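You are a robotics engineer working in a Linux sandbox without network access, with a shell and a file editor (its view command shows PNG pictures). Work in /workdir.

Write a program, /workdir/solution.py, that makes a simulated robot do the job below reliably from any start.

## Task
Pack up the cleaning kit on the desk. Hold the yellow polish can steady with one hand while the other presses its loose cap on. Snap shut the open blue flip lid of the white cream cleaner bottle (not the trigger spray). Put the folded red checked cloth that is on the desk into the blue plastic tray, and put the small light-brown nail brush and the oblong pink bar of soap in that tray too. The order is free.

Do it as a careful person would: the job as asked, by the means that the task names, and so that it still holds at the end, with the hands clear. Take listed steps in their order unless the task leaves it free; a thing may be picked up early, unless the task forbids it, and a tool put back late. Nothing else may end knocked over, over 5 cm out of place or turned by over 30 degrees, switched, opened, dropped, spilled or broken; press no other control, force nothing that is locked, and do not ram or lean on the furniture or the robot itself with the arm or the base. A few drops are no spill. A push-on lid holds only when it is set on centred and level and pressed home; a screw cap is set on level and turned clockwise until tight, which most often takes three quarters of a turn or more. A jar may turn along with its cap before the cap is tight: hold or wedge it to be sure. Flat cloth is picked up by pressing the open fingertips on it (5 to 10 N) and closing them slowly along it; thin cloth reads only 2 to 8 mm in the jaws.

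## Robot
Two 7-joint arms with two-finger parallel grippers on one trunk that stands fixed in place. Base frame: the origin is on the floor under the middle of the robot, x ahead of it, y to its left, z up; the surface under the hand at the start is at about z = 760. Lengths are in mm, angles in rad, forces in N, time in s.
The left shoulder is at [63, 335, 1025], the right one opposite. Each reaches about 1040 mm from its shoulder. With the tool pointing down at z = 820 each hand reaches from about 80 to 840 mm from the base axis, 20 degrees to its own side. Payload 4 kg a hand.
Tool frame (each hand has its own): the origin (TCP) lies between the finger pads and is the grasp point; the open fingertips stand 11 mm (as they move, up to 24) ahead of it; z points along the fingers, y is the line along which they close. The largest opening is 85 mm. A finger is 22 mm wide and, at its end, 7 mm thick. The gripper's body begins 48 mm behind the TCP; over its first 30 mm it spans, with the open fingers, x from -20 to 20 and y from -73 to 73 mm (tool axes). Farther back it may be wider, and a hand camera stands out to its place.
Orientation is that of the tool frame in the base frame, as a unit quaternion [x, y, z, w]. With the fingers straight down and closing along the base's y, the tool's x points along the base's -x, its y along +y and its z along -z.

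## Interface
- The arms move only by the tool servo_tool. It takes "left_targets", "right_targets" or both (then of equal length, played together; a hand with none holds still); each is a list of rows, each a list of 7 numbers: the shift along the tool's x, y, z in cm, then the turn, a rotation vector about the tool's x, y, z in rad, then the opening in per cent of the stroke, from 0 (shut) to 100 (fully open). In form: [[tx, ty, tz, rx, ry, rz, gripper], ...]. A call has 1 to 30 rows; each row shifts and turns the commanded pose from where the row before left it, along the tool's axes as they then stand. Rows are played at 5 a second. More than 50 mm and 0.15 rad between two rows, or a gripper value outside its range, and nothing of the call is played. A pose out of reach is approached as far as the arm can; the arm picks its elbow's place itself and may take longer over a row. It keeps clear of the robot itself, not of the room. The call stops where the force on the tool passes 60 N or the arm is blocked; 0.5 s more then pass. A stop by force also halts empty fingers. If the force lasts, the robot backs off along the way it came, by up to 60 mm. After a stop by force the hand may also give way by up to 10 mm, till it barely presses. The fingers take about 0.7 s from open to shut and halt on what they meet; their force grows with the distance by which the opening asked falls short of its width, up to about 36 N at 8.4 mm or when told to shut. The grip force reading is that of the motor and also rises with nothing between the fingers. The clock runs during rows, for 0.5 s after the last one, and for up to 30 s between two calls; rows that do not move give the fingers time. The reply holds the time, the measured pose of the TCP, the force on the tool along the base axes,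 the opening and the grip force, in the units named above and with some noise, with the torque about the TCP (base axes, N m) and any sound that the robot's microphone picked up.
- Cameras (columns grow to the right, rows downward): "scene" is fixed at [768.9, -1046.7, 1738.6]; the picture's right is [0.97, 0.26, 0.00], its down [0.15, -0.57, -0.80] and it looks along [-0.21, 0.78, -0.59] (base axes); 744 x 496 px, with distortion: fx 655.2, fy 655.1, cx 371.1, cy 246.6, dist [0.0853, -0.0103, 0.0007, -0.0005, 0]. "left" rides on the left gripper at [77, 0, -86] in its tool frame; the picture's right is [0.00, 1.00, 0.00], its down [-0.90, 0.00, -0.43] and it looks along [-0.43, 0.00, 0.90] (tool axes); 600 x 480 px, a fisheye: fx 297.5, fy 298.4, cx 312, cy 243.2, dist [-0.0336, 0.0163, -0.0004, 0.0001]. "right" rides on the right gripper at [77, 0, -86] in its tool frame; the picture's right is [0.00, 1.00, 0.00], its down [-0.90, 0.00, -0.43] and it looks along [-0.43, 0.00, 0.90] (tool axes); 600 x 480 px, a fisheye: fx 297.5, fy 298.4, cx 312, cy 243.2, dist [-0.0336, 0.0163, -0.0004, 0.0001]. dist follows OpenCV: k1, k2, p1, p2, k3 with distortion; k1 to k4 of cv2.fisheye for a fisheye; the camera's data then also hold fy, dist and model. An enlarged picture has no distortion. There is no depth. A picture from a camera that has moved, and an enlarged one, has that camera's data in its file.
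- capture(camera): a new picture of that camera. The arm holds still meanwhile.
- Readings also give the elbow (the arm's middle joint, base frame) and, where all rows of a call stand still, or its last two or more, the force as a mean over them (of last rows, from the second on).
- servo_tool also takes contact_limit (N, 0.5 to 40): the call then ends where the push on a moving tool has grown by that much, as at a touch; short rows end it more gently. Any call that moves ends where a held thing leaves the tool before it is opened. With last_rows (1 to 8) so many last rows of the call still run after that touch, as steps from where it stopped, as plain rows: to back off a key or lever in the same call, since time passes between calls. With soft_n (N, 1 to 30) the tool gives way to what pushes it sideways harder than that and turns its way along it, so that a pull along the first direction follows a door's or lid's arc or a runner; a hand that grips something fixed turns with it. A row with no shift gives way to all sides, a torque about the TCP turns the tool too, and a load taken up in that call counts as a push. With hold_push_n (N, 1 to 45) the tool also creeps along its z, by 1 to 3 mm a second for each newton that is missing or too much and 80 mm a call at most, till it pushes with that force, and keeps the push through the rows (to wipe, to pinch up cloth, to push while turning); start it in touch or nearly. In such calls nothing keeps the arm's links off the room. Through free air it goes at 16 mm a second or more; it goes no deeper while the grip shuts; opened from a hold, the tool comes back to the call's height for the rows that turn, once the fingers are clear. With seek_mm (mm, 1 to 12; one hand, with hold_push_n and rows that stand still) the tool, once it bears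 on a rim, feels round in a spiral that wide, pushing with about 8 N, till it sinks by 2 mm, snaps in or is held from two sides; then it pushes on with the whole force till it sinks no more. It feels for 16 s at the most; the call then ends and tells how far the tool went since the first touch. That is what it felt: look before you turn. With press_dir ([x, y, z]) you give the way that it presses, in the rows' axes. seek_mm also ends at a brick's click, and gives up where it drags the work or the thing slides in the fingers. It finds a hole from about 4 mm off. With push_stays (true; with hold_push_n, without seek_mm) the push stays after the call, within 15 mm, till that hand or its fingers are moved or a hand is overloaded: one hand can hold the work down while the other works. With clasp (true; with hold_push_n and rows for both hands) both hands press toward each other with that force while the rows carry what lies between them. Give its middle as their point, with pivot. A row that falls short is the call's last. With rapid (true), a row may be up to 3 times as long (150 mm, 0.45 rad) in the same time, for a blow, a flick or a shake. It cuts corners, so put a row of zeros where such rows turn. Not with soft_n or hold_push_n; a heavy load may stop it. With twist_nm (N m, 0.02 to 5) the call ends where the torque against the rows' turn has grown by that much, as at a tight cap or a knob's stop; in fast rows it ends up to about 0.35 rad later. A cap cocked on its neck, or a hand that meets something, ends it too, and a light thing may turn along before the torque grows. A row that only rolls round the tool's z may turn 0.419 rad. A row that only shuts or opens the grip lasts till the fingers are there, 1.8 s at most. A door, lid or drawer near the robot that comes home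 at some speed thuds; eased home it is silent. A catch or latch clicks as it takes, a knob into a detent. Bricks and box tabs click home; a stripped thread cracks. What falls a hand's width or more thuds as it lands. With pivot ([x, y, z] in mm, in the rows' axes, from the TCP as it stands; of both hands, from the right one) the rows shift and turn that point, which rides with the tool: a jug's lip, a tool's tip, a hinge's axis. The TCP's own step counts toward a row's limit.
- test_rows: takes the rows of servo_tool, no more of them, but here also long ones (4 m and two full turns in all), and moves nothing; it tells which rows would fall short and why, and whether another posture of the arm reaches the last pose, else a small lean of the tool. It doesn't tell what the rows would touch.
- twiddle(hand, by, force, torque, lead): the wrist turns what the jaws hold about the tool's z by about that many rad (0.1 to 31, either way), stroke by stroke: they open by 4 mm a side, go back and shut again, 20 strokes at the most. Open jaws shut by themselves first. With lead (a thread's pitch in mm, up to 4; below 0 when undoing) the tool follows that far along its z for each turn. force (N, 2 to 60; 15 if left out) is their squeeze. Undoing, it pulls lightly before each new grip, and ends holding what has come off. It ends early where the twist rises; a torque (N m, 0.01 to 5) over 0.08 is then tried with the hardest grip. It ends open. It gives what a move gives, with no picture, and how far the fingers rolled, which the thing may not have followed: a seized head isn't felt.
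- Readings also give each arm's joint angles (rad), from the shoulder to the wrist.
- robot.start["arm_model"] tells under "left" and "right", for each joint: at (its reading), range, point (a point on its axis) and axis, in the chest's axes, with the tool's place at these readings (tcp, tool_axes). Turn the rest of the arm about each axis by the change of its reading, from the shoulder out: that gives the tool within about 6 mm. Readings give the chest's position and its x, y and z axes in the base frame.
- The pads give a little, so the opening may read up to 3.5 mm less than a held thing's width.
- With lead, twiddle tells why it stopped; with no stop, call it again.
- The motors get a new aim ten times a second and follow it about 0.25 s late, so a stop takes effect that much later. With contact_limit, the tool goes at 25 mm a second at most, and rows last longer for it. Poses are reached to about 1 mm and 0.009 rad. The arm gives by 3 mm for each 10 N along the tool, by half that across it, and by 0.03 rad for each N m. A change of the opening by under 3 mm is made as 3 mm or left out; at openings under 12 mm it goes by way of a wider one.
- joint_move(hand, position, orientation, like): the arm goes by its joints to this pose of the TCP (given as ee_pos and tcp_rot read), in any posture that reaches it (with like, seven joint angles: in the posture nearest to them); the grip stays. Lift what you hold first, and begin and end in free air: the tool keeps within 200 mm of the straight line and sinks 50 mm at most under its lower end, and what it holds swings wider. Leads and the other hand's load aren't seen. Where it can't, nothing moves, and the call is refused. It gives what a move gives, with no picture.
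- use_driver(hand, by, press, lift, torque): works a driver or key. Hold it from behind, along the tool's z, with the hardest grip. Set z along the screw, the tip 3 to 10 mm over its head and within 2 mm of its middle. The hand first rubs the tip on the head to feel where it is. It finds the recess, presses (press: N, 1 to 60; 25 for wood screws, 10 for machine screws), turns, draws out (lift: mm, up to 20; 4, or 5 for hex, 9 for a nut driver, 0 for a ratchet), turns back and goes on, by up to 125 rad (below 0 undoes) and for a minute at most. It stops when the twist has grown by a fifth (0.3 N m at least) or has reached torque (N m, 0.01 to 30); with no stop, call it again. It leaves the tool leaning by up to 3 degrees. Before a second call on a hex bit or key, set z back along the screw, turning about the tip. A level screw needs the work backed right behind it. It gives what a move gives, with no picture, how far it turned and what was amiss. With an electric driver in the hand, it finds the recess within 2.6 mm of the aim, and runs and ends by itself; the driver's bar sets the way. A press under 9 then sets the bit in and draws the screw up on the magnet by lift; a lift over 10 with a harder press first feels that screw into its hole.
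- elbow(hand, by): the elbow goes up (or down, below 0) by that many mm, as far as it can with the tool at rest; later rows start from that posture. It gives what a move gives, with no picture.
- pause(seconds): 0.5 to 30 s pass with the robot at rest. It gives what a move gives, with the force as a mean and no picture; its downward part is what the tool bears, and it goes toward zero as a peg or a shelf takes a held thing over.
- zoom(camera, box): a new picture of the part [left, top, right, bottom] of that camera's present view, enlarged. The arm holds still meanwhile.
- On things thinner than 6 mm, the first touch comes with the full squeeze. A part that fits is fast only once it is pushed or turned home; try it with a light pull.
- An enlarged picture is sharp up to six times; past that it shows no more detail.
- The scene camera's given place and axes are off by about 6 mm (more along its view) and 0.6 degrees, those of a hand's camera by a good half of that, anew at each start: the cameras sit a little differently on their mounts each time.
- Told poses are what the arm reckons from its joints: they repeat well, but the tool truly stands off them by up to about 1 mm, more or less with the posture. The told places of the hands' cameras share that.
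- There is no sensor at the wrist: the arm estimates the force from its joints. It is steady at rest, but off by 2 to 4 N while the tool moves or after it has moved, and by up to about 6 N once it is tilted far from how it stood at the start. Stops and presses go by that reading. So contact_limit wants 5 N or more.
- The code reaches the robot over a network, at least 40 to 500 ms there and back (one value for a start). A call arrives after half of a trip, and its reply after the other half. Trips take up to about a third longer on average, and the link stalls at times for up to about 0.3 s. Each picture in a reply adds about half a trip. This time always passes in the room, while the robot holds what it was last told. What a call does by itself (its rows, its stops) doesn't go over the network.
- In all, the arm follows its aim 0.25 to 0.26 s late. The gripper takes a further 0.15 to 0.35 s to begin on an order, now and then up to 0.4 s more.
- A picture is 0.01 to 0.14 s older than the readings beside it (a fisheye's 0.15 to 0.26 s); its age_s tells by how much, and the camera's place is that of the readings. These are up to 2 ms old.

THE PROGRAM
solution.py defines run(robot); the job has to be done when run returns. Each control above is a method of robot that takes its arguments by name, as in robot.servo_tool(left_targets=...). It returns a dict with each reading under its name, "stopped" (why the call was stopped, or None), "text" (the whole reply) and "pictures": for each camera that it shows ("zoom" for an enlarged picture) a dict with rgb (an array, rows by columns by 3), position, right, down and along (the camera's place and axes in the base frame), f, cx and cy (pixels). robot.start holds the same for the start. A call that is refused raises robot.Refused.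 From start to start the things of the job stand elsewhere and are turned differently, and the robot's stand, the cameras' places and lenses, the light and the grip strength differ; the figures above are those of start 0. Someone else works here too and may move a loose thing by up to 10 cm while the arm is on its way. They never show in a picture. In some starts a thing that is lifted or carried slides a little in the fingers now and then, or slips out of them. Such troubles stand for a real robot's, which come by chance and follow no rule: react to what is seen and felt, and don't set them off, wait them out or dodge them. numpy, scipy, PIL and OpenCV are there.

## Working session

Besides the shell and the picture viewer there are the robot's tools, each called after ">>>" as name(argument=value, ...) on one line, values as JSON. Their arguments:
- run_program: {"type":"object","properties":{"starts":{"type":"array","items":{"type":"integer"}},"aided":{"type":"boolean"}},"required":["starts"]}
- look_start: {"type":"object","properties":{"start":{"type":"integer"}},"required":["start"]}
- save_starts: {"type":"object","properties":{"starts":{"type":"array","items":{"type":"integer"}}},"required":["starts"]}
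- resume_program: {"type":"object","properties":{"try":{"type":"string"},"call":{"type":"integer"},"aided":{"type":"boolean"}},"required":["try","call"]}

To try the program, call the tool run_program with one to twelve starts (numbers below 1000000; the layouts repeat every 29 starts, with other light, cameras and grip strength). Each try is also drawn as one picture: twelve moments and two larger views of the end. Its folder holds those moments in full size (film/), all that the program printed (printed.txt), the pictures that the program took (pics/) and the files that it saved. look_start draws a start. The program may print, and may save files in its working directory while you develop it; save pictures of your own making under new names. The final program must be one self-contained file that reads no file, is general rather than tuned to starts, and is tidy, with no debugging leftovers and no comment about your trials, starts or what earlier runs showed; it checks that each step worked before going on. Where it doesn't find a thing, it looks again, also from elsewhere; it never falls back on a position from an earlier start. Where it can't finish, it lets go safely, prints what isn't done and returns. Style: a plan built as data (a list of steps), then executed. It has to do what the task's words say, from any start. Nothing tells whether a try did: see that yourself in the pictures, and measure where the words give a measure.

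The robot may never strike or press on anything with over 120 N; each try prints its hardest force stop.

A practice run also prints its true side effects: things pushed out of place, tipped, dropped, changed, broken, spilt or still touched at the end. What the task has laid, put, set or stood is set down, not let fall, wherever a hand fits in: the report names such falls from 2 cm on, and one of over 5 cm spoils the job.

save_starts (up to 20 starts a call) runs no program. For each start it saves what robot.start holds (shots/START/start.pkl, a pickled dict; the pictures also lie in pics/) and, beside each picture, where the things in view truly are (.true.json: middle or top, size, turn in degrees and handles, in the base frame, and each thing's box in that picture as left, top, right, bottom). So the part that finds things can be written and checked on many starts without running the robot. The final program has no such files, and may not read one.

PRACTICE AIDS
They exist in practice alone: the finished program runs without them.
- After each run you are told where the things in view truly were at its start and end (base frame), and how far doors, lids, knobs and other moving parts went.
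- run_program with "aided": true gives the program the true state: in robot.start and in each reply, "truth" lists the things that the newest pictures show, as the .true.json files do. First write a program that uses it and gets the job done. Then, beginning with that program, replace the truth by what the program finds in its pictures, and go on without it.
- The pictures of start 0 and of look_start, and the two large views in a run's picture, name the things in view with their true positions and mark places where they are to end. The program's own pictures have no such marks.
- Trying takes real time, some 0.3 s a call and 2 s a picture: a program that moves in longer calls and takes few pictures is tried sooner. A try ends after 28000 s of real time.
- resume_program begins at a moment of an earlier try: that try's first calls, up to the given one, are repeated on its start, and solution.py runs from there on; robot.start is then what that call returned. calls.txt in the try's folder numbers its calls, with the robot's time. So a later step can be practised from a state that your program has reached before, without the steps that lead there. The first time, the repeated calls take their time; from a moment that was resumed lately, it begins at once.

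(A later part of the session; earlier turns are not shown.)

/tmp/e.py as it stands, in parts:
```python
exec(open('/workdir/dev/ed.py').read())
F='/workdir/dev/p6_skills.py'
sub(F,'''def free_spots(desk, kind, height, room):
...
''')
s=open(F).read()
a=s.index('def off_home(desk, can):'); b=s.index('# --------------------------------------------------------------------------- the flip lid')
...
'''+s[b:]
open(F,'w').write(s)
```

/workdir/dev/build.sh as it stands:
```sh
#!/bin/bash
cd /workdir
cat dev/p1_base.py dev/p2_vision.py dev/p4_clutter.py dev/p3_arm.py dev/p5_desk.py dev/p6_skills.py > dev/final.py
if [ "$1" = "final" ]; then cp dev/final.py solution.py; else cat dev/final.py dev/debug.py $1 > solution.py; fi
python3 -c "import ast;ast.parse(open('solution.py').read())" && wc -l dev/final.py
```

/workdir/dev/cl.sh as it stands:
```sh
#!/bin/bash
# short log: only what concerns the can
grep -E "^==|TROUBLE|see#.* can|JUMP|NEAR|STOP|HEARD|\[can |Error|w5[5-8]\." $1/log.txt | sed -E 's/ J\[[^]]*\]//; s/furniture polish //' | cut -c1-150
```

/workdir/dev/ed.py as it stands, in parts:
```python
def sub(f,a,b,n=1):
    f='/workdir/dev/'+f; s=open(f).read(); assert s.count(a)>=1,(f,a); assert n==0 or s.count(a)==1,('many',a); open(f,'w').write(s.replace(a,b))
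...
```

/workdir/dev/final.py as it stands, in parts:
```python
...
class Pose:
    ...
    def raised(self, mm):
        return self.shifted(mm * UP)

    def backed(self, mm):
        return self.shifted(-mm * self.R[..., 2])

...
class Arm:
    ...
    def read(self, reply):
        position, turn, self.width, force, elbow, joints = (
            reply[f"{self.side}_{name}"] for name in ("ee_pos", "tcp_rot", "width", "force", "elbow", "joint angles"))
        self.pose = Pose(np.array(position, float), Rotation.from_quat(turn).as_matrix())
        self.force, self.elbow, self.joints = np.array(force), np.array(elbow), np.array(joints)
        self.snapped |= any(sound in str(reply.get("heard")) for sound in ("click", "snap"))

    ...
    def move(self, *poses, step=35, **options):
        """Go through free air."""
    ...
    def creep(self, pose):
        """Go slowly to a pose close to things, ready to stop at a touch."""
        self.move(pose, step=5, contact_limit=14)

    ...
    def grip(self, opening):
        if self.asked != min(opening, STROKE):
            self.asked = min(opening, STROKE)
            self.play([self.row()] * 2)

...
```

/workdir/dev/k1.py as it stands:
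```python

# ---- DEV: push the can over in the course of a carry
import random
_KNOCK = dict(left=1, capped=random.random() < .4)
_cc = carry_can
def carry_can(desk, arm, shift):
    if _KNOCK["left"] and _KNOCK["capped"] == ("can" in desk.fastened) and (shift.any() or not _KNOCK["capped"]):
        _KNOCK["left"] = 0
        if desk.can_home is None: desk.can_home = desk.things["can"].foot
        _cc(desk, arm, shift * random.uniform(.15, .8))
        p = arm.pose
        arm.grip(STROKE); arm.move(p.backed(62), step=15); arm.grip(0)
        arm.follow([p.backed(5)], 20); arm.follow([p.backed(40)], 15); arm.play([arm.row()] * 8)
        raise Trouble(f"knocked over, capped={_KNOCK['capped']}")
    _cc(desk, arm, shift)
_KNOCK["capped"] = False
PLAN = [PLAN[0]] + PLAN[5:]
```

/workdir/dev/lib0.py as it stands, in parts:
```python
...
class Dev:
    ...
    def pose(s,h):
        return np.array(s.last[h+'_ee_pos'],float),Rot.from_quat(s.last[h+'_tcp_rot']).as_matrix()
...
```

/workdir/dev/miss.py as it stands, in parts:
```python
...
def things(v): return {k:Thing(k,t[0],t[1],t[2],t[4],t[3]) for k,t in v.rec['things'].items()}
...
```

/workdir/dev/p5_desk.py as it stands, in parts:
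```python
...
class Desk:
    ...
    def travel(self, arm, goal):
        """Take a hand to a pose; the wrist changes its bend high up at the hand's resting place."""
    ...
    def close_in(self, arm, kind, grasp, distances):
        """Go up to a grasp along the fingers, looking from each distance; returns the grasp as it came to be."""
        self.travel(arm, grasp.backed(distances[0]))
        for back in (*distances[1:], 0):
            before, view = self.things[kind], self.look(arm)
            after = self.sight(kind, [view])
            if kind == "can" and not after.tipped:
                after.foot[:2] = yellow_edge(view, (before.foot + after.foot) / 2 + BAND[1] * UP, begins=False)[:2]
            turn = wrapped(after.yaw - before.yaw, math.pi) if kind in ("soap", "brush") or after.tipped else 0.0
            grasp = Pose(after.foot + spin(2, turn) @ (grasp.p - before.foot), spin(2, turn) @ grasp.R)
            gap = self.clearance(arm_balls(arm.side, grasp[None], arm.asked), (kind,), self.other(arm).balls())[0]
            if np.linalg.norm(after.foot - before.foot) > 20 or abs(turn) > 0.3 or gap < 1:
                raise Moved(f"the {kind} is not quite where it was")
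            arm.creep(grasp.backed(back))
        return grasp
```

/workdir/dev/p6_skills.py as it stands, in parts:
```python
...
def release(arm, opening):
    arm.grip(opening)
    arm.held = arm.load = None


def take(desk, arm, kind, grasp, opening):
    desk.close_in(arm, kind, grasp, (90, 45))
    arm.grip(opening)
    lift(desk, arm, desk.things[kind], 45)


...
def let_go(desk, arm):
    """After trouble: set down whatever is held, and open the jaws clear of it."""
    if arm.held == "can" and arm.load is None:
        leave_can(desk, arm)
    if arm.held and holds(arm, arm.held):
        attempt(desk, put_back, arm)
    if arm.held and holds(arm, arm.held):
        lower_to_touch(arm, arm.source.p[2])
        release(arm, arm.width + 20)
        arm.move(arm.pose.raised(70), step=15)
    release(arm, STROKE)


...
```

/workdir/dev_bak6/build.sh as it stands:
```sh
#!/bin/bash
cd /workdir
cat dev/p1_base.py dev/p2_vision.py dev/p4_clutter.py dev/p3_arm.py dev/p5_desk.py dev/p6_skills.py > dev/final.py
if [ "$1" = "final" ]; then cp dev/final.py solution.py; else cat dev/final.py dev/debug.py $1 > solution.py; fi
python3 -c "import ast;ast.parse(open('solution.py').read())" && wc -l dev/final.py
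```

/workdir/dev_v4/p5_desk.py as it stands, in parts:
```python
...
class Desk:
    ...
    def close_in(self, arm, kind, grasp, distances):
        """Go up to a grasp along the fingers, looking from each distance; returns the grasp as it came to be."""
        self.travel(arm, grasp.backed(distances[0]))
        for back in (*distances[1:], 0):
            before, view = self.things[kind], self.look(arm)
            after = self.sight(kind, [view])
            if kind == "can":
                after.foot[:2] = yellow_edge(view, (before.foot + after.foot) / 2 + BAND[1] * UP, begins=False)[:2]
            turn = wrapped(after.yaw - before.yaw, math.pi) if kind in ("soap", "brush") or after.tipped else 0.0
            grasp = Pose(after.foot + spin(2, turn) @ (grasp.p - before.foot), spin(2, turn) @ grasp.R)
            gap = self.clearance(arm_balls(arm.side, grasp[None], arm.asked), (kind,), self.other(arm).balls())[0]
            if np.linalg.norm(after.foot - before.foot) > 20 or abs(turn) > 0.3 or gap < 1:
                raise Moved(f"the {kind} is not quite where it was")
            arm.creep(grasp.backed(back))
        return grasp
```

```bash
cd /workdir && cat dev/ed.py && sed -i "s#^F='/workdir/dev/p6_skills.py'#F='p6_skills.py'#; s#s=open(F).read()#s=open('/workdir/dev/'+F).read()#; s#open(F,'w')#open('/workdir/dev/'+F,'w')#" /tmp/e.py && python3 /tmp/e.py && grep -n "off_home\|free_spots\|with_space" dev/p*.py && ls runs | tail -12 && cat dev/debug.py
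```

```text
def sub(f,a,b,n=1):
    f='/workdir/dev/'+f; s=open(f).read(); assert s.count(a)>=1,(f,a); assert n==0 or s.count(a)==1,('many',a); open(f,'w').write(s.replace(a,b))
def cut(f,a,b,new):
    f='/workdir/dev/'+f; s=open(f).read(); i=s.index(a); j=s.index(b,i) if b else len(s); open(f,'w').write(s[:i]+new+s[j:])
dev/p6_skills.py:74:def with_space(desk, kind, spots, room):
dev/p6_skills.py:79:def free_spots(desk, kind, room):
dev/p6_skills.py:81:    return with_space(desk, kind, spots[desk.clutter.edge_distance(spots) > 90], room)
dev/p6_skills.py:309:    can, spots = desk.things["can"], free_spots(desk, "can", 120)
dev/p6_skills.py:349:    near = with_space(desk, "can", home + stacked(*grid([-18, 0, 18], [-18, 0, 18]), 0), 34)
dev/p6_skills.py:350:    spots = np.vstack([foot, near, free_spots(desk, "can", 60)])
dev/p6_skills.py:575:    return free_spots(desk, "cap", 75) + CAP_TURN * UP
048_start806
048_start807
048_start808
048_start809
049_start809
050_start809
051_start809
052_start809
053_start809
054_start809
055_start809
056_start809


# ---- DEV ONLY
import re, pickle, time, traceback
_NAMES=dict(can='furniture polish can',cap='lid',bottle='cream cleaner',cloth='checked cloth',tray='blue plastic tray',brush='nail brush',soap='bar of soap')
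_T={}; _LOG=[]; _VIEWS=[]; _S={'n':0,'t':0}
def _log(*a): _LOG.append(' '.join(str(x) for x in a))
def _r(v,n=0): return str(np.round(np.asarray(v,float),n).tolist()).replace('.0,',',').replace('.0]',']').replace(' ','')
def _inhand(h,P):
    k=_S['desk'].arms[h].held if 'desk' in _S else None; t=k and _T.get(_NAMES[k])
    return f"[{k} {_r((np.array(t['centre'])-P.p)@P.R)} t{t.get('tilt')}]" if t and t['n']==_S['n'] else ''
class _Spy:
    def __init__(s,r): s._r=r; s.start=r.start; s.Refused=r.Refused
    def __getattr__(s,name):
        f=getattr(s._r,name)
        def g(**k):
            r=f(**k); _S['n']+=1
            if name=='capture': _S['pic']=r['pictures'][k['camera']]
            held=[_NAMES[a.held] for a in _S['desk'].arms.values() if a.held] if 'desk' in _S else []
            for t in [t for t in r.get('truth') or [] if t['name'] in _NAMES.values() and t.get('centre',[0,0])[1]>-650]:
                o=_T.get(t['name']); _T[t['name']]=dict(t,n=_S['n'])
                if o and 'centre' in t and t['name'] not in held and np.linalg.norm(np.subtract(o['centre'],t['centre']))>6: _log(f"   JUMP#{o['n']}-{_S['n']}",t['name'],_r(o['centre']),_r(t['centre']),o.get('yaw'),t.get('yaw'),t.get('tilt'))
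            h=k.get('hand') or k.get('camera') or ('left' if 'left_targets' in k else 'right')
            if r.get('stopped'): r['stopped']=re.sub(r'stopped in row (\d+) \(\w+ hand\): ',r'r\1 ',r['stopped']).split('; the commanded')[0]
            if h+'_ee_pos' in r:
                _S['t']=r['clock']; P=Pose(np.array(r[h+'_ee_pos']),Rotation.from_quat(r[h+'_tcp_rot']).as_matrix())
                o={a:b for a,b in k.items() if a in('contact_limit','hold_push_n')}
                _log(f"#{_S['n']} t{r['clock']:.0f} {h[0]} {'swing' if name=='joint_move' else len(k.get(h+'_targets',[]))}",*o.values(),_r(P.p,1),_r(np.degrees(P.attitude())),'F'+_r(r[h+'_force']),f"w{r[h+'_width']}",'J'+_r(r[h+'_joint angles'][2:],1),
                     ('STOP '+r['stopped'][:110].replace('the force on the tool changed by as much as was asked','touch')) if r['stopped'] else '',('HEARD '+str(r['heard'])) if r.get('heard') else '',_inhand(h,P))
            return r
        return g
def _tr(k):
    t=_T.get(_NAMES[k]); return t and {a:b for a,b in t.items() if a in('centre','yaw','tilt','foot_top_z','n')}
_note=Desk.note
def _note2(self,kind,views,near=None):
    others=[e for e in self.things.values() if e.kind!=kind]; t=_note(self,kind,views,near); tr=_T.get(_NAMES[kind]); e=''
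    if t and tr:
        e='err'+_r(t.foot[:2]-np.array(tr['centre'][:2]))+' %.0fd'%wrapped(np.degrees(t.yaw)-tr.get('yaw',0)-(90 if kind in('tray','bottle') else 0),360 if kind=='bottle' else 180)*(kind not in('can','cap','cloth'))+f" z{tr['centre'][2]:.0f} tilt{tr.get('tilt')}"
    q='' if not t else _r(t.size) if kind=='cloth' else 'q%.2f'%agreement(t,[Window(v,t,others,20) for v in views])[0]
    _log(f"   see#{_S['n']}",kind,len(views),_r(t.foot[:2]) if t else f'NONE {_tr(kind)}',f'{np.degrees(t.yaw):.0f}' if t else '',f'lid{np.degrees(t.lid):.0f}' if t and kind=='bottle' else f'tip{t.tipped}' if t and t.tipped else '',q,e); return t
Desk.note=_note2
_lk=Desk.look
def _look(self,arm):
    first=arm.mount is None; view=_lk(self,arm); picture=_S['pic']; balls=np.vstack([e.balls() for e in self.arms.values()])
    if first: _log('   mount',arm.side,_r(arm.mount,1))
    _VIEWS.append(dict(n=_S['n'],side=arm.side,shift=arm.pose.R@arm.mount,picture={a:b for a,b in picture.items() if a!='rgb'},jpg=cv2.imencode('.png',picture['rgb'])[1],tint=view.tint,balls=balls,truth=dict(_T),things={k:(t.foot,t.yaw,t.lid,t.extent,t.tipped) for k,t in self.things.items()},poses={s:(a.pose.p,a.pose.R) for s,a in self.arms.items()}))
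    return view
Desk.look=_look
_ye=yellow_edge
def yellow_edge(view,guess,begins):
    r=_ye(view,guess,begins); t=_tr('cap' if begins else 'can')
    _log('   edge','cap' if begins else 'can',_r(r,1),'err',t and _r(r-[*t['centre'][:2],t['foot_top_z'][0]+(0 if begins else 160)],1)); return r
_attempt=attempt
def attempt(desk,action,subject):
    _S['desk']=desk; _log('==',action.__name__,getattr(subject,'what',None) or subject.side,f'cpu{time.process_time():.0f}')
    def a(d,s):
        try: action(d,s)
        except (Trouble,desk.robot.Refused) as e: _log('TROUBLE',e); print(f"#{_S['n']}",end=' '); raise
    return _attempt(desk,a,subject)
_run=run
def run(robot):
    try: _run(_Spy(robot))
    except Exception: _log(traceback.format_exc()); raise
    finally:
        open('log.txt','w').write('\n'.join(_LOG)+'\n'); pickle.dump(_VIEWS,open('views.pkl','wb'))
_play=Arm.play
def _play2(self,rows,**o):
    start,w0=self.pose,self.width; r=_play(self,rows,**o); desk=_S.get('desk')
    if desk and desk.clutter:
        P=[start]
        for row in ([] if r else rows): q=P[-1]; P.append(Pose(q.p+q.R@np.array(row[:3])*10,q.R@Rotation.from_rotvec(row[3:6]).as_matrix()))
        P.append(self.pose); P=Pose(np.array([q.p for q in P]),np.array([q.R for q in P]))
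        B=arm_balls(self.side,P,min(max(w0,self.width),85)); B[-1]=arm_balls(self.side,self.pose,min(self.width,85),None,self.elbow); nf=np.r_[hand_balls(85)[:,2]<-60,np.ones(12,bool)]
        G={k:(distance(t,B[...,:3])-B[...,3]) for k,t in desk.things.items() if k!='cloth'}; G['clutter']=desk.clutter.distance(B[...,:3])-B[...,3]
        ob=desk.other(self).balls(); G['arm']=(cdist(B[...,:3].reshape(-1,3),ob[:,:3])-ob[:,3]).min(1).reshape(B.shape[:2])-B[...,3]
        for k,g in G.items():
            if k in _S.get('needs',()) and k!='tray' or k==self.held: g=np.where(nf,g,99)
            if g.min()<9: _log(f"   NEAR#{_S['n']}",self.side[0],k,f'{g.min():.0f} ball{np.argmin(g.min(0))}')
    return r
Arm.play=_play2
_co=carry_out
def carry_out(desk,step): _S['needs']=step.needs; _co(desk,step)
```

```bash
cd /workdir && cat > /tmp/e.py <<'EOF'
exec(open('/workdir/dev/ed.py').read())
F='p6_skills.py'
sub(F,'''        release(arm, arm.width + 20)
        arm.move(arm.pose.raised(70), step=15)
''','''        away = arm.pose.backed(90) if arm.held == "can" else arm.pose.raised(70)
        release(arm, arm.width + 20)
        arm.move(away, step=15)
''')
EOF
python3 /tmp/e.py && dev/build.sh dev/k1.py
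```

```text
1941 dev/final.py
```

>>> resume_program(try="048_start809", call=148, aided=true)

```text
start 809: the program ran to its end; ended at 911 s after 231 calls; force stops 0; side effects: polish tipped; polish was pushed out of place; picture: runs/057_start809/film.png
truly, at the start (base frame, mm): furniture polish can middle [929.0, -95.0, 857.0], turned 93.0 degrees; cream cleaner flip lid middle [670.0, -230.0, 987.0], turned to 80.0 degrees (shut 0.0, open 150.0); checked cloth middle [568.0, 277.0, 765.0], its own corners [[665.0, 181.0, 761.0], [653.0, 181.0, 768.0], [668.0, 223.0, 766.0], [664.0, 198.0, 764.0]], 25% lying open; blue plastic tray middle [600.0, -55.0, 790.0], turned 89.0 degrees; nail brush middle [781.0, 121.0, 777.0], turned -179.0 degrees; bar of soap middle [797.0, 281.0, 775.0], turned -25.0 degrees
truly, at the end (base frame, mm): furniture polish can middle [516.0, -393.0, 789.0], turned 20.0 degrees; cream cleaner flip lid middle [670.0, -250.0, 970.0], turned to -0.0 degrees (shut 0.0, open 150.0); checked cloth middle [541.0, -50.0, 780.0], its own corners [[532.0, -108.0, 765.0], [524.0, -104.0, 767.0], [492.0, -134.0, 765.0], [481.0, -86.0, 765.0]], 17% lying open; blue plastic tray middle [600.0, -55.0, 790.0], turned 89.0 degrees; nail brush middle [666.0, -115.0, 781.0], turned 134.0 degrees; bar of soap middle [678.0, -31.0, 779.0], turned -15.0 degrees; cream cleaner middle [670.0, -250.0, 863.0], turned 0.0 degrees
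truly, parts that move: cream cleaner flip lid turns from 0 (shut) to 150 (open) degrees: 80 at the start, -0 to 80 on the way, -0 at the end; spray bottle trigger turns from 0 (shut) to 20 (open) degrees: -0 at the start, -0 to -0 on the way, -0 at the end; left desk drawer slides from 0 (shut) to 380 (open) mm: 0 at the start, 0 to 0 on the way, 0 at the end
#25 knocked over, capped=False
#71 the right hand was stopped: r3 the held thing left the tool
#94 the can is not quite where it was
#104 the can is not quite where it was
#114 the can is not quite where it was
#128 the right hand was stopped: r10 the held thing left the tool
#150 the can is not quite where it was
#158 the can is not quite where it was
#168 the can is not quite where it was
#176 the can is not quite where it was
#184 the can is not quite where it was
#192 the can is not quite where it was
#200 the can is not quite where it was
#208 the can is not quite where it was
#216 the can is not quite where it was
#229 the right hand was stopped: r3 the held thing left the tool
Not done: press the cap on the can; leave the can standing in its place
```

```bash
cd /workdir && cp final_v4.py solution.py && dev/cl.sh runs/057_start809 | head -120
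```

```text
== carry_out look over the desk cpu1
   see#8 can 4 [935,-93] 0  q0.76 err[6,2] z857 tilt0
== carry_out press the cap on the can cpu7
   see#13 can 1 [935,-97] 0  q0.85 err[6,-2] z857 tilt0
   see#15 can 1 [936,-98] 0  q0.88 err[7,-3] z857 tilt0
#17 t387 l 2 [927.7,-93.9,877.9] [-26,85] F[-0,5,-1] w56.1   
#18 t389 l 10 [849.7,-139,884.6] [-26,85] F[-1,4,-4] w56.1   [can [-20,0,3] t0]
#19 t391 l 6 6 [850.4,-139.7,878] [-26,85] F[-1,5,0] w56.1 STOP r6 touch  [can [-20,1,3] t0]
   NEAR#19 l tray 7 ball26
#20 t393 l 2 [849.5,-138.9,878.1] [-26,85] F[-2,4,1] w85.2   [can [-21,1,4] t0]
   NEAR#20 l tray 7 ball26
#21 t394 l 5 [794.6,-112.9,883.9] [-26,85] F[-0,5,-2] w85.2   [can [-21,1,65] t0]
   NEAR#21 l tray 7 ball26
#22 t396 l 2 [794.6,-112.9,883.4] [-26,85] F[-0,5,-2] w0.0   [can [-21,1,65] t0]
#23 t397 l 3 [845.7,-137.4,878] [-26,85] F[-2,5,-1] w0.0   [can [-59,0,133] t79]
   NEAR#23 l tray 7 ball26
#24 t399 l 3 [815,-122.5,882.1] [-26,85] F[0,4,-0] w0.0   [can [-78,121,171] t90]
   NEAR#24 l tray 7 ball26
#25 t401 l 8 [814.9,-122.4,881.9] [-26,85] F[-0,5,-0] w0.0   [can [-78,121,171] t90]
TROUBLE knocked over, capped=False
== let_go right cpu9
== let_go left cpu9
#26 t403 l 2 [814.9,-122.4,881.8] [-26,85] F[-0,5,-0] w85.2   [can [-77,121,171] t90]
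== carry_out press the cap on the can cpu9
   see#39 can 4 [911,-299] 63 tip1 q0.71 err[2,3] z789 tilt90
   see#46 can 3 [912,-300] 63 tip1 q0.80 err[3,2] z789 tilt90
   see#49 can 1 [910,-301] 63 tip1 q0.73 err[1,1] z789 tilt90
   see#51 can 1 [910,-305] 61 tip1 q0.62 err[1,-3] z789 tilt90
   NEAR#52 r can 2 ball21
#53 t475 r 2 [887.3,-289.2,797.4] [-29,45] F[2,4,-1] w57.3   
   NEAR#53 r can 2 ball21
#54 t476 r 3 [886.5,-288.9,841.7] [-29,45] F[1,2,-5] w56.7   [can [11,-0,27] t90]
#55 t483 r 28 [527.9,-336.7,841.5] [-60,45] F[1,2,-4] w56.7   [can [12,-0,27] t90]
#56 t487 r 18 6 [528.6,-337.2,798.9] [-60,45] F[2,1,-3] w56.7 STOP r17 touch  [can [12,1,26] t90]
#57 t489 r 2 [528.3,-337,798.9] [-60,45] F[2,1,0] w84.9   [can [12,-2,26] t90]
   see#64 can 3 [543,-360] 391 tip1 q0.83 err[1,0] z789 tilt90
   see#66 can 1 [541,-359] 392 tip1 q0.78 err[-1,1] z789 tilt90
   see#68 can 1 [540,-360] 390 tip1 q0.78 err[-2,0] z789 tilt90
#70 t519 r 2 [550.8,-377.4,797.4] [120,30] F[1,-1,-3] w56.7   
#71 t520 r 3 [550.7,-377.5,842.6] [120,30] F[1,-2,-2] w45.9 STOP r3 the held thing left the tool  [can [-10,-2,56] t90]
TROUBLE the right hand was stopped: r3 the held thing left the tool
== let_go left cpu42
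== let_go right cpu42
#72 t522 r 2 [550.4,-377.4,842.7] [120,30] F[1,-2,-2] w85.2   [can [-11,-1,56] t90]
== carry_out press the cap on the can cpu42
   see#83 can 4 [542,-359] 29 tip1 q0.73 err[2,3] z789 tilt90
   see#90 can 3 [542,-361] 30 tip1 q0.83 err[2,1] z789 tilt90
   see#92 can 1 [543,-363] 29 tip1 q0.73 err[3,-1] z789 tilt90
   see#94 can 1 [520,-337] 38 tip1 q0.58 err[-20,25] z789 tilt90
TROUBLE the can is not quite where it was
== let_go left cpu61
== let_go right cpu61
== carry_out press the cap on the can cpu61
   see#100 can 3 [541,-361] 390 tip1 q0.84 err[1,1] z789 tilt90
   see#102 can 1 [544,-365] 389 tip1 q0.73 err[4,-3] z789 tilt90
   see#104 can 1 [517,-337] 400 tip1 q0.53 err[-23,25] z789 tilt90
TROUBLE the can is not quite where it was
== let_go left cpu72
== let_go right cpu72
== carry_out leave the can standing in its place cpu72
   see#110 can 3 [541,-360] 30 tip1 q0.84 err[1,2] z789 tilt90
   see#112 can 1 [531,-349] 37 tip1 q0.58 err[-9,13] z789 tilt90
   see#114 can 1 [436,-268] 12 tip1 q0.45 err[-104,94] z789 tilt90
TROUBLE the can is not quite where it was
== let_go left cpu82
== let_go right cpu82
== carry_out leave the can standing in its place cpu82
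   see#120 can 3 [541,-360] 31 tip1 q0.82 err[1,2] z789 tilt90
   see#122 can 1 [539,-362] 30 tip1 q0.78 err[-1,0] z789 tilt90
   see#124 can 1 [539,-361] 30 tip1 q0.78 err[-1,1] z789 tilt90
#126 t646 r 2 [548.4,-378.8,797.6] [120,30] F[2,-0,-1] w56.4   
#127 t647 r 3 [548.1,-379,842.3] [120,30] F[2,-3,-6] w56.4   [can [12,-1,17] t90]
#128 t650 r 15 [519.7,-362.4,898.7] [103,-22] F[0,1,-0] w0.0 STOP r10 the held thing left the tool  [can [12,1,114] t90]
TROUBLE the right hand was stopped: r10 the held thing left the tool
== let_go left cpu92
== let_go right cpu92
#129 t652 r 2 [519.8,-363,898.7] [102,-22] F[0,1,0] w85.2   [can [13,1,114] t90]
== carry_out leave the can standing in its place cpu92
   see#141 can 4 [519,-392] 20 tip1 q0.69 err[3,3] z789 tilt90
   see#148 can 3 [518,-395] 20 tip1 q0.82 err[2,0] z789 tilt90
   see#150 can 1 [494,-355] 31 tip1 q0.41 err[-22,40] z789 tilt90
TROUBLE the can is not quite where it was
== let_go left cpu112
== let_go right cpu112
== carry_out leave the can standing in its place cpu112
   see#156 can 3 [518,-394] 380 tip1 q0.82 err[2,1] z789 tilt90
   see#158 can 1 [493,-356] 392 tip1 q0.39 err[-23,39] z789 tilt90
TROUBLE the can is not quite where it was
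== let_go left cpu123
== let_go right cpu123
== carry_out press the cap on the can cpu123
   see#164 can 3 [517,-395] 380 tip1 q0.81 err[1,0] z789 tilt90
   see#166 can 1 [519,-400] 379 tip1 q0.68 err[3,-5] z789 tilt90
   see#168 can 1 [497,-367] 389 tip1 q0.40 err[-19,28] z789 tilt90
TROUBLE the can is not quite where it was
== let_go left cpu134
== let_go right cpu134
== carry_out press the cap on the can cpu134
   see#174 can 3 [518,-393] 379 tip1 q0.81 err[2,2] z789 tilt90
   see#176 can 1 [498,-356] 388 tip1 q0.40 err[-18,39] z789 tilt90
TROUBLE the can is not quite where it was
== let_go left cpu143
== let_go right cpu143
== carry_out press the cap on the can cpu143
   see#182 can 3 [518,-394] 380 tip1 q0.80 err[2,1] z789 tilt90
   see#184 can 1 [497,-356] 389 tip1 q0.38 err[-19,39] z789 tilt90
TROUBLE the can is not quite where it was
== let_go left cpu154
== let_go right cpu154
== carry_out press the cap on the can cpu154
   see#190 can 3 [518,-394] 380 tip1 q0.81 err[2,1] z789 tilt90
   see#192 can 1 [494,-354] 391 tip1 q0.41 err[-22,41] z789 tilt90
TROUBLE the can is not quite where it was
== let_go left cpu164
== let_go right cpu164
== carry_out leave the can standing in its place cpu164
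   see#198 can 3 [518,-395] 380 tip1 q0.81 err[2,0] z789 tilt90
   see#200 can 1 [495,-355] 391 tip1 q0.41 err[-21,40] z789 tilt90
TROUBLE the can is not quite where it was
== let_go left cpu175
```

View /workdir/runs/057_start809/film.png

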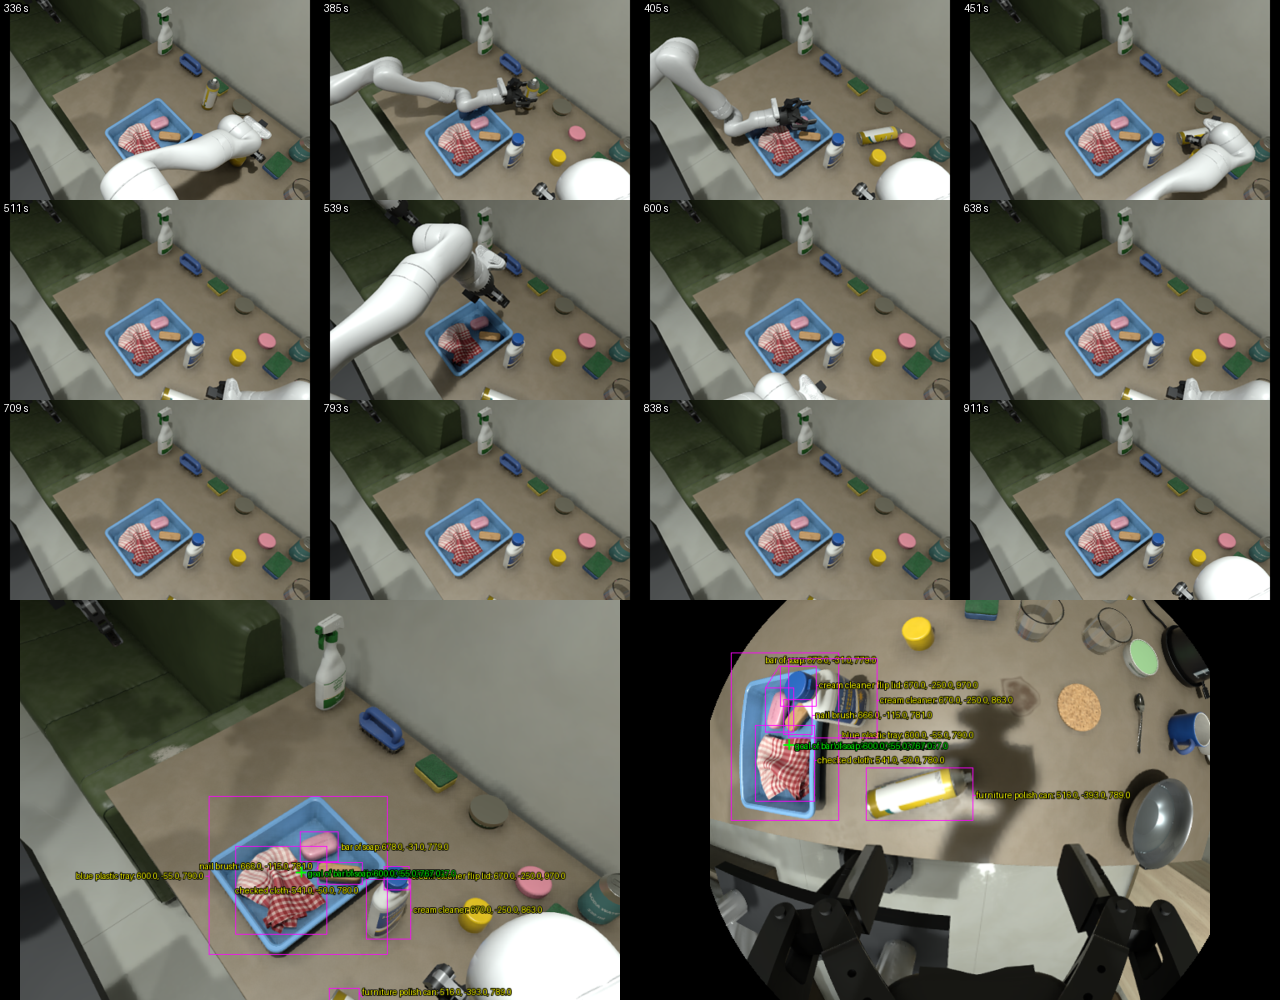

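```bash
cd /workdir && cat > /tmp/e.py <<'EOF'
exec(open('/workdir/dev/ed.py').read())
F='p6_skills.py'
sub(F,'''    desk.close_in(arm, kind, grasp, (90, 45))
    arm.grip(opening)
''','''    if kind == "can" and desk.things[kind].tipped:  # one look from near can't place a lying can
        desk.travel(arm, grasp.backed(90))
        arm.creep(grasp)
    else:
        desk.close_in(arm, kind, grasp, (90, 45))
    arm.grip(opening)
''')
sub('p5_desk.py','''            if kind == "can" and not after.tipped:
''','''            if kind == "can":
''')
EOF
python3 /tmp/e.py && dev/build.sh dev/k1.py
```

```text
1945 dev/final.py
```

>>> resume_program(try="048_start809", call=148, aided=true)

```text
start 809: the program ran to its end; ended at 1160 s after 269 calls; force stops 0; side effects: polish tipped; polish was pushed out of place; picture: runs/058_start809/film.png
truly, at the start (base frame, mm): furniture polish can middle [929.0, -95.0, 857.0], turned 93.0 degrees; cream cleaner flip lid middle [670.0, -230.0, 987.0], turned to 80.0 degrees (shut 0.0, open 150.0); checked cloth middle [568.0, 277.0, 765.0], its own corners [[665.0, 181.0, 761.0], [653.0, 181.0, 768.0], [668.0, 223.0, 766.0], [664.0, 198.0, 764.0]], 25% lying open; blue plastic tray middle [600.0, -55.0, 790.0], turned 89.0 degrees; nail brush middle [781.0, 121.0, 777.0], turned -179.0 degrees; bar of soap middle [797.0, 281.0, 775.0], turned -25.0 degrees
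truly, at the end (base frame, mm): furniture polish can middle [499.0, -319.0, 857.0], turned -14.0 degrees; cream cleaner flip lid middle [670.0, -250.0, 970.0], turned to -0.0 degrees (shut 0.0, open 150.0); checked cloth middle [541.0, -50.0, 780.0], its own corners [[532.0, -108.0, 765.0], [524.0, -104.0, 767.0], [492.0, -134.0, 765.0], [481.0, -86.0, 765.0]], 17% lying open; blue plastic tray middle [600.0, -55.0, 790.0], turned 89.0 degrees; nail brush middle [666.0, -115.0, 781.0], turned 134.0 degrees; bar of soap middle [678.0, -31.0, 779.0], turned -15.0 degrees; cream cleaner middle [670.0, -250.0, 863.0], turned 0.0 degrees
truly, parts that move: cream cleaner flip lid turns from 0 (shut) to 150 (open) degrees: 80 at the start, -0 to 80 on the way, -0 at the end; spray bottle trigger turns from 0 (shut) to 20 (open) degrees: -0 at the start, -0 to -0 on the way, -0 at the end; left desk drawer slides from 0 (shut) to 380 (open) mm: 0 at the start, 0 to 0 on the way, 0 at the end
#25 knocked over, capped=False
#51 the right hand was stopped: r23 the held thing left the tool
#73 the right hand was stopped: r6 the held thing left the tool
#96 the right hand was stopped: r3 the held thing left the tool
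#133 the can is not quite where it was
#146 the can is not quite where it was
#158 the can is not quite where it was
#170 the can is not quite where it was
#182 the can is not quite where it was
#195 the can is not quite where it was
#207 the can is not quite where it was
#219 the can is not quite where it was
#231 the can is not quite where it was
#243 the can is not quite where it was
#255 the can is not quite where it was
#267 the can is not quite where it was
Not done: press the cap on the can; leave the can standing in its place
```

```bash
cd /workdir && cp final_v4.py solution.py && dev/cl.sh runs/058_start809 | sed -n '20,120p'
```

```text
   see#39 can 4 [906,-235] 233 tip1 q0.78 err[-22,23] z789 tilt90
   see#46 can 3 [929,-257] 53 tip1 q0.82 err[1,1] z789 tilt90
   NEAR#48 r can 6 ball9
#49 t476 r 2 [907.7,-240.8,797.3] [-37,45] F[2,3,-1] w56.4   
   NEAR#49 r can 6 ball9
#50 t477 r 3 [907.1,-241.4,842.1] [-37,45] F[1,1,-5] w56.4   [can [12,-0,25] t90]
#51 t484 r 28 [582.5,-440.8,903.6] [-60,45] F[3,2,-3] w40.8 STOP r23 the held thing left the tool HEARD thud [can [-51,-8,112] t90]
TROUBLE the right hand was stopped: r23 the held thing left the tool
== let_go left cpu31
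== let_go right cpu31
#52 t486 r 2 [582.4,-440.6,903.7] [-60,45] F[3,2,-2] w85.2   [can [-51,-2,112] t90]
== carry_out press the cap on the can cpu31
   see#61 can 4 [591,-451] 217 tip1 q0.76 err[-16,26] z789 tilt90
   see#68 can 3 [609,-477] 35 tip1 q0.83 err[2,-0] z789 tilt90
#71 t541 r 2 [620.5,-494.2,796.1] [125,-0] F[1,2,-0] w56.7   
#72 t543 r 3 [620.2,-494.2,841.4] [125,-0] F[-0,2,-4] w56.7   [can [21,0,7] t90]
#73 t546 r 30 [607.7,-459.2,849.2] [90,6] F[2,0,0] w4.5 STOP r6 the held thing left the tool  [can [18,60,70] t90]
TROUBLE the right hand was stopped: r6 the held thing left the tool
== let_go left cpu53
== let_go right cpu53
#74 t548 r 2 [607.6,-459.1,848.8] [90,6] F[1,1,1] w85.2   [can [21,70,71] t90]
== carry_out press the cap on the can cpu53
   see#85 can 4 [677,-397] 198 tip1 q0.67 err[-8,34] z789 tilt90
   see#92 can 3 [676,-400] 198 tip1 q0.77 err[-9,31] z789 tilt90
#95 t611 r 2 [669.4,-380.6,797.2] [-73,0] F[0,2,2] w56.7   
#96 t612 r 3 [669.2,-380.5,841.6] [-73,0] F[0,1,-1] w0.0 STOP r3 the held thing left the tool  [can [51,-18,53] t90]
TROUBLE the right hand was stopped: r3 the held thing left the tool
== let_go left cpu73
== let_go right cpu73
#97 t614 r 2 [669.4,-380.1,842.1] [-73,0] F[0,2,-2] w84.9   [can [52,-18,53] t90]
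== carry_out leave the can standing in its place cpu73
   see#107 can 4 [695,-391] 198 tip1 q0.68 err[-7,33] z789 tilt90
   see#114 can 3 [693,-394] 198 tip1 q0.79 err[-9,30] z789 tilt90
#117 t669 r 2 [688,-375.7,798.5] [-72,0] F[0,1,-0] w56.7   
#118 t670 r 3 [688.2,-375,843.1] [-72,-0] F[-0,0,-5] w56.7   [can [51,1,10] t90]
#119 t675 r 18 [499.7,-329.2,923.4] [-90,-90] F[2,-0,-6] w56.7   [can [50,-0,11] t180]
#120 t677 r 18 6 [499.8,-328.7,908.2] [-90,-89] F[-0,0,-4] w56.7 STOP r7 touch  [can [50,1,10] t180]
#121 t678 r 13 6 [499.7,-329.1,908.2] [-90,-90] F[-0,-0,-2] w56.7 STOP r3 touch  [can [50,1,10] t180]
#122 t680 r 2 [499.1,-327.9,908.2] [-90,-90] F[0,-0,-3] w85.2   [can [50,0,9] t180]
   see#129 can 3 [496,-328] 180  q0.48 err[-3,-9] z857 tilt180
   see#133 can 1 [555,-379] 180  q0.29 err[56,-60] z857 tilt180
TROUBLE the can is not quite where it was
== let_go left cpu96
== let_go right cpu96
== carry_out leave the can standing in its place cpu96
   see#142 can 3 [500,-306] 180  q0.46 err[1,13] z857 tilt180
   see#146 can 1 [549,-383] 180  q0.30 err[50,-64] z857 tilt180
TROUBLE the can is not quite where it was
== let_go left cpu101
== let_go right cpu101
== carry_out leave the can standing in its place cpu101
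   see#154 can 3 [504,-310] 180  q0.49 err[5,9] z857 tilt180
   see#158 can 1 [551,-389] 180  q0.33 err[52,-70] z857 tilt180
TROUBLE the can is not quite where it was
== let_go left cpu106
== let_go right cpu106
== carry_out leave the can standing in its place cpu106
   see#166 can 3 [502,-308] 180  q0.48 err[3,11] z857 tilt180
   see#170 can 1 [550,-387] 180  q0.35 err[51,-68] z857 tilt180
TROUBLE the can is not quite where it was
== let_go left cpu111
== let_go right cpu111
== carry_out press the cap on the can cpu111
   see#178 can 3 [503,-308] 180  q0.49 err[4,11] z857 tilt180
   see#182 can 1 [559,-402] 180  q0.36 err[60,-83] z857 tilt180
TROUBLE the can is not quite where it was
== let_go left cpu115
== let_go right cpu115
== carry_out press the cap on the can cpu115
   see#190 can 3 [499,-304] 180  q0.48 err[0,15] z857 tilt180
   see#195 can 1 [551,-388] 180  q0.30 err[52,-69] z857 tilt180
TROUBLE the can is not quite where it was
== let_go left cpu120
== let_go right cpu120
== carry_out press the cap on the can cpu120
   see#203 can 3 [504,-310] 180  q0.48 err[5,9] z857 tilt180
   see#207 can 1 [556,-394] 180  q0.32 err[57,-75] z857 tilt180
TROUBLE the can is not quite where it was
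== let_go left cpu125
== let_go right cpu125
== carry_out press the cap on the can cpu125
   see#215 can 3 [503,-310] 180  q0.47 err[4,9] z857 tilt180
   see#219 can 1 [562,-404] 180  q0.35 err[63,-85] z857 tilt180
TROUBLE the can is not quite where it was
== let_go left cpu130
== let_go right cpu130
== carry_out leave the can standing in its place cpu130
   see#227 can 3 [500,-305] 180  q0.47 err[1,14] z857 tilt180
   see#231 can 1 [549,-383] 180  q0.36 err[50,-64] z857 tilt180
TROUBLE the can is not quite where it was
== let_go left cpu136
== let_go right cpu136
== carry_out leave the can standing in its place cpu136
   see#239 can 3 [500,-306] 180  q0.50 err[1,13] z857 tilt180
   see#243 can 1 [548,-388] 180  q0.35 err[49,-69] z857 tilt180
TROUBLE the can is not quite where it was
== let_go left cpu140
== let_go right cpu140
== carry_out leave the can standing in its place cpu140
   see#251 can 3 [502,-308] 180  q0.50 err[3,11] z857 tilt180
   see#255 can 1 [548,-386] 180  q0.28 err[49,-67] z857 tilt180
```

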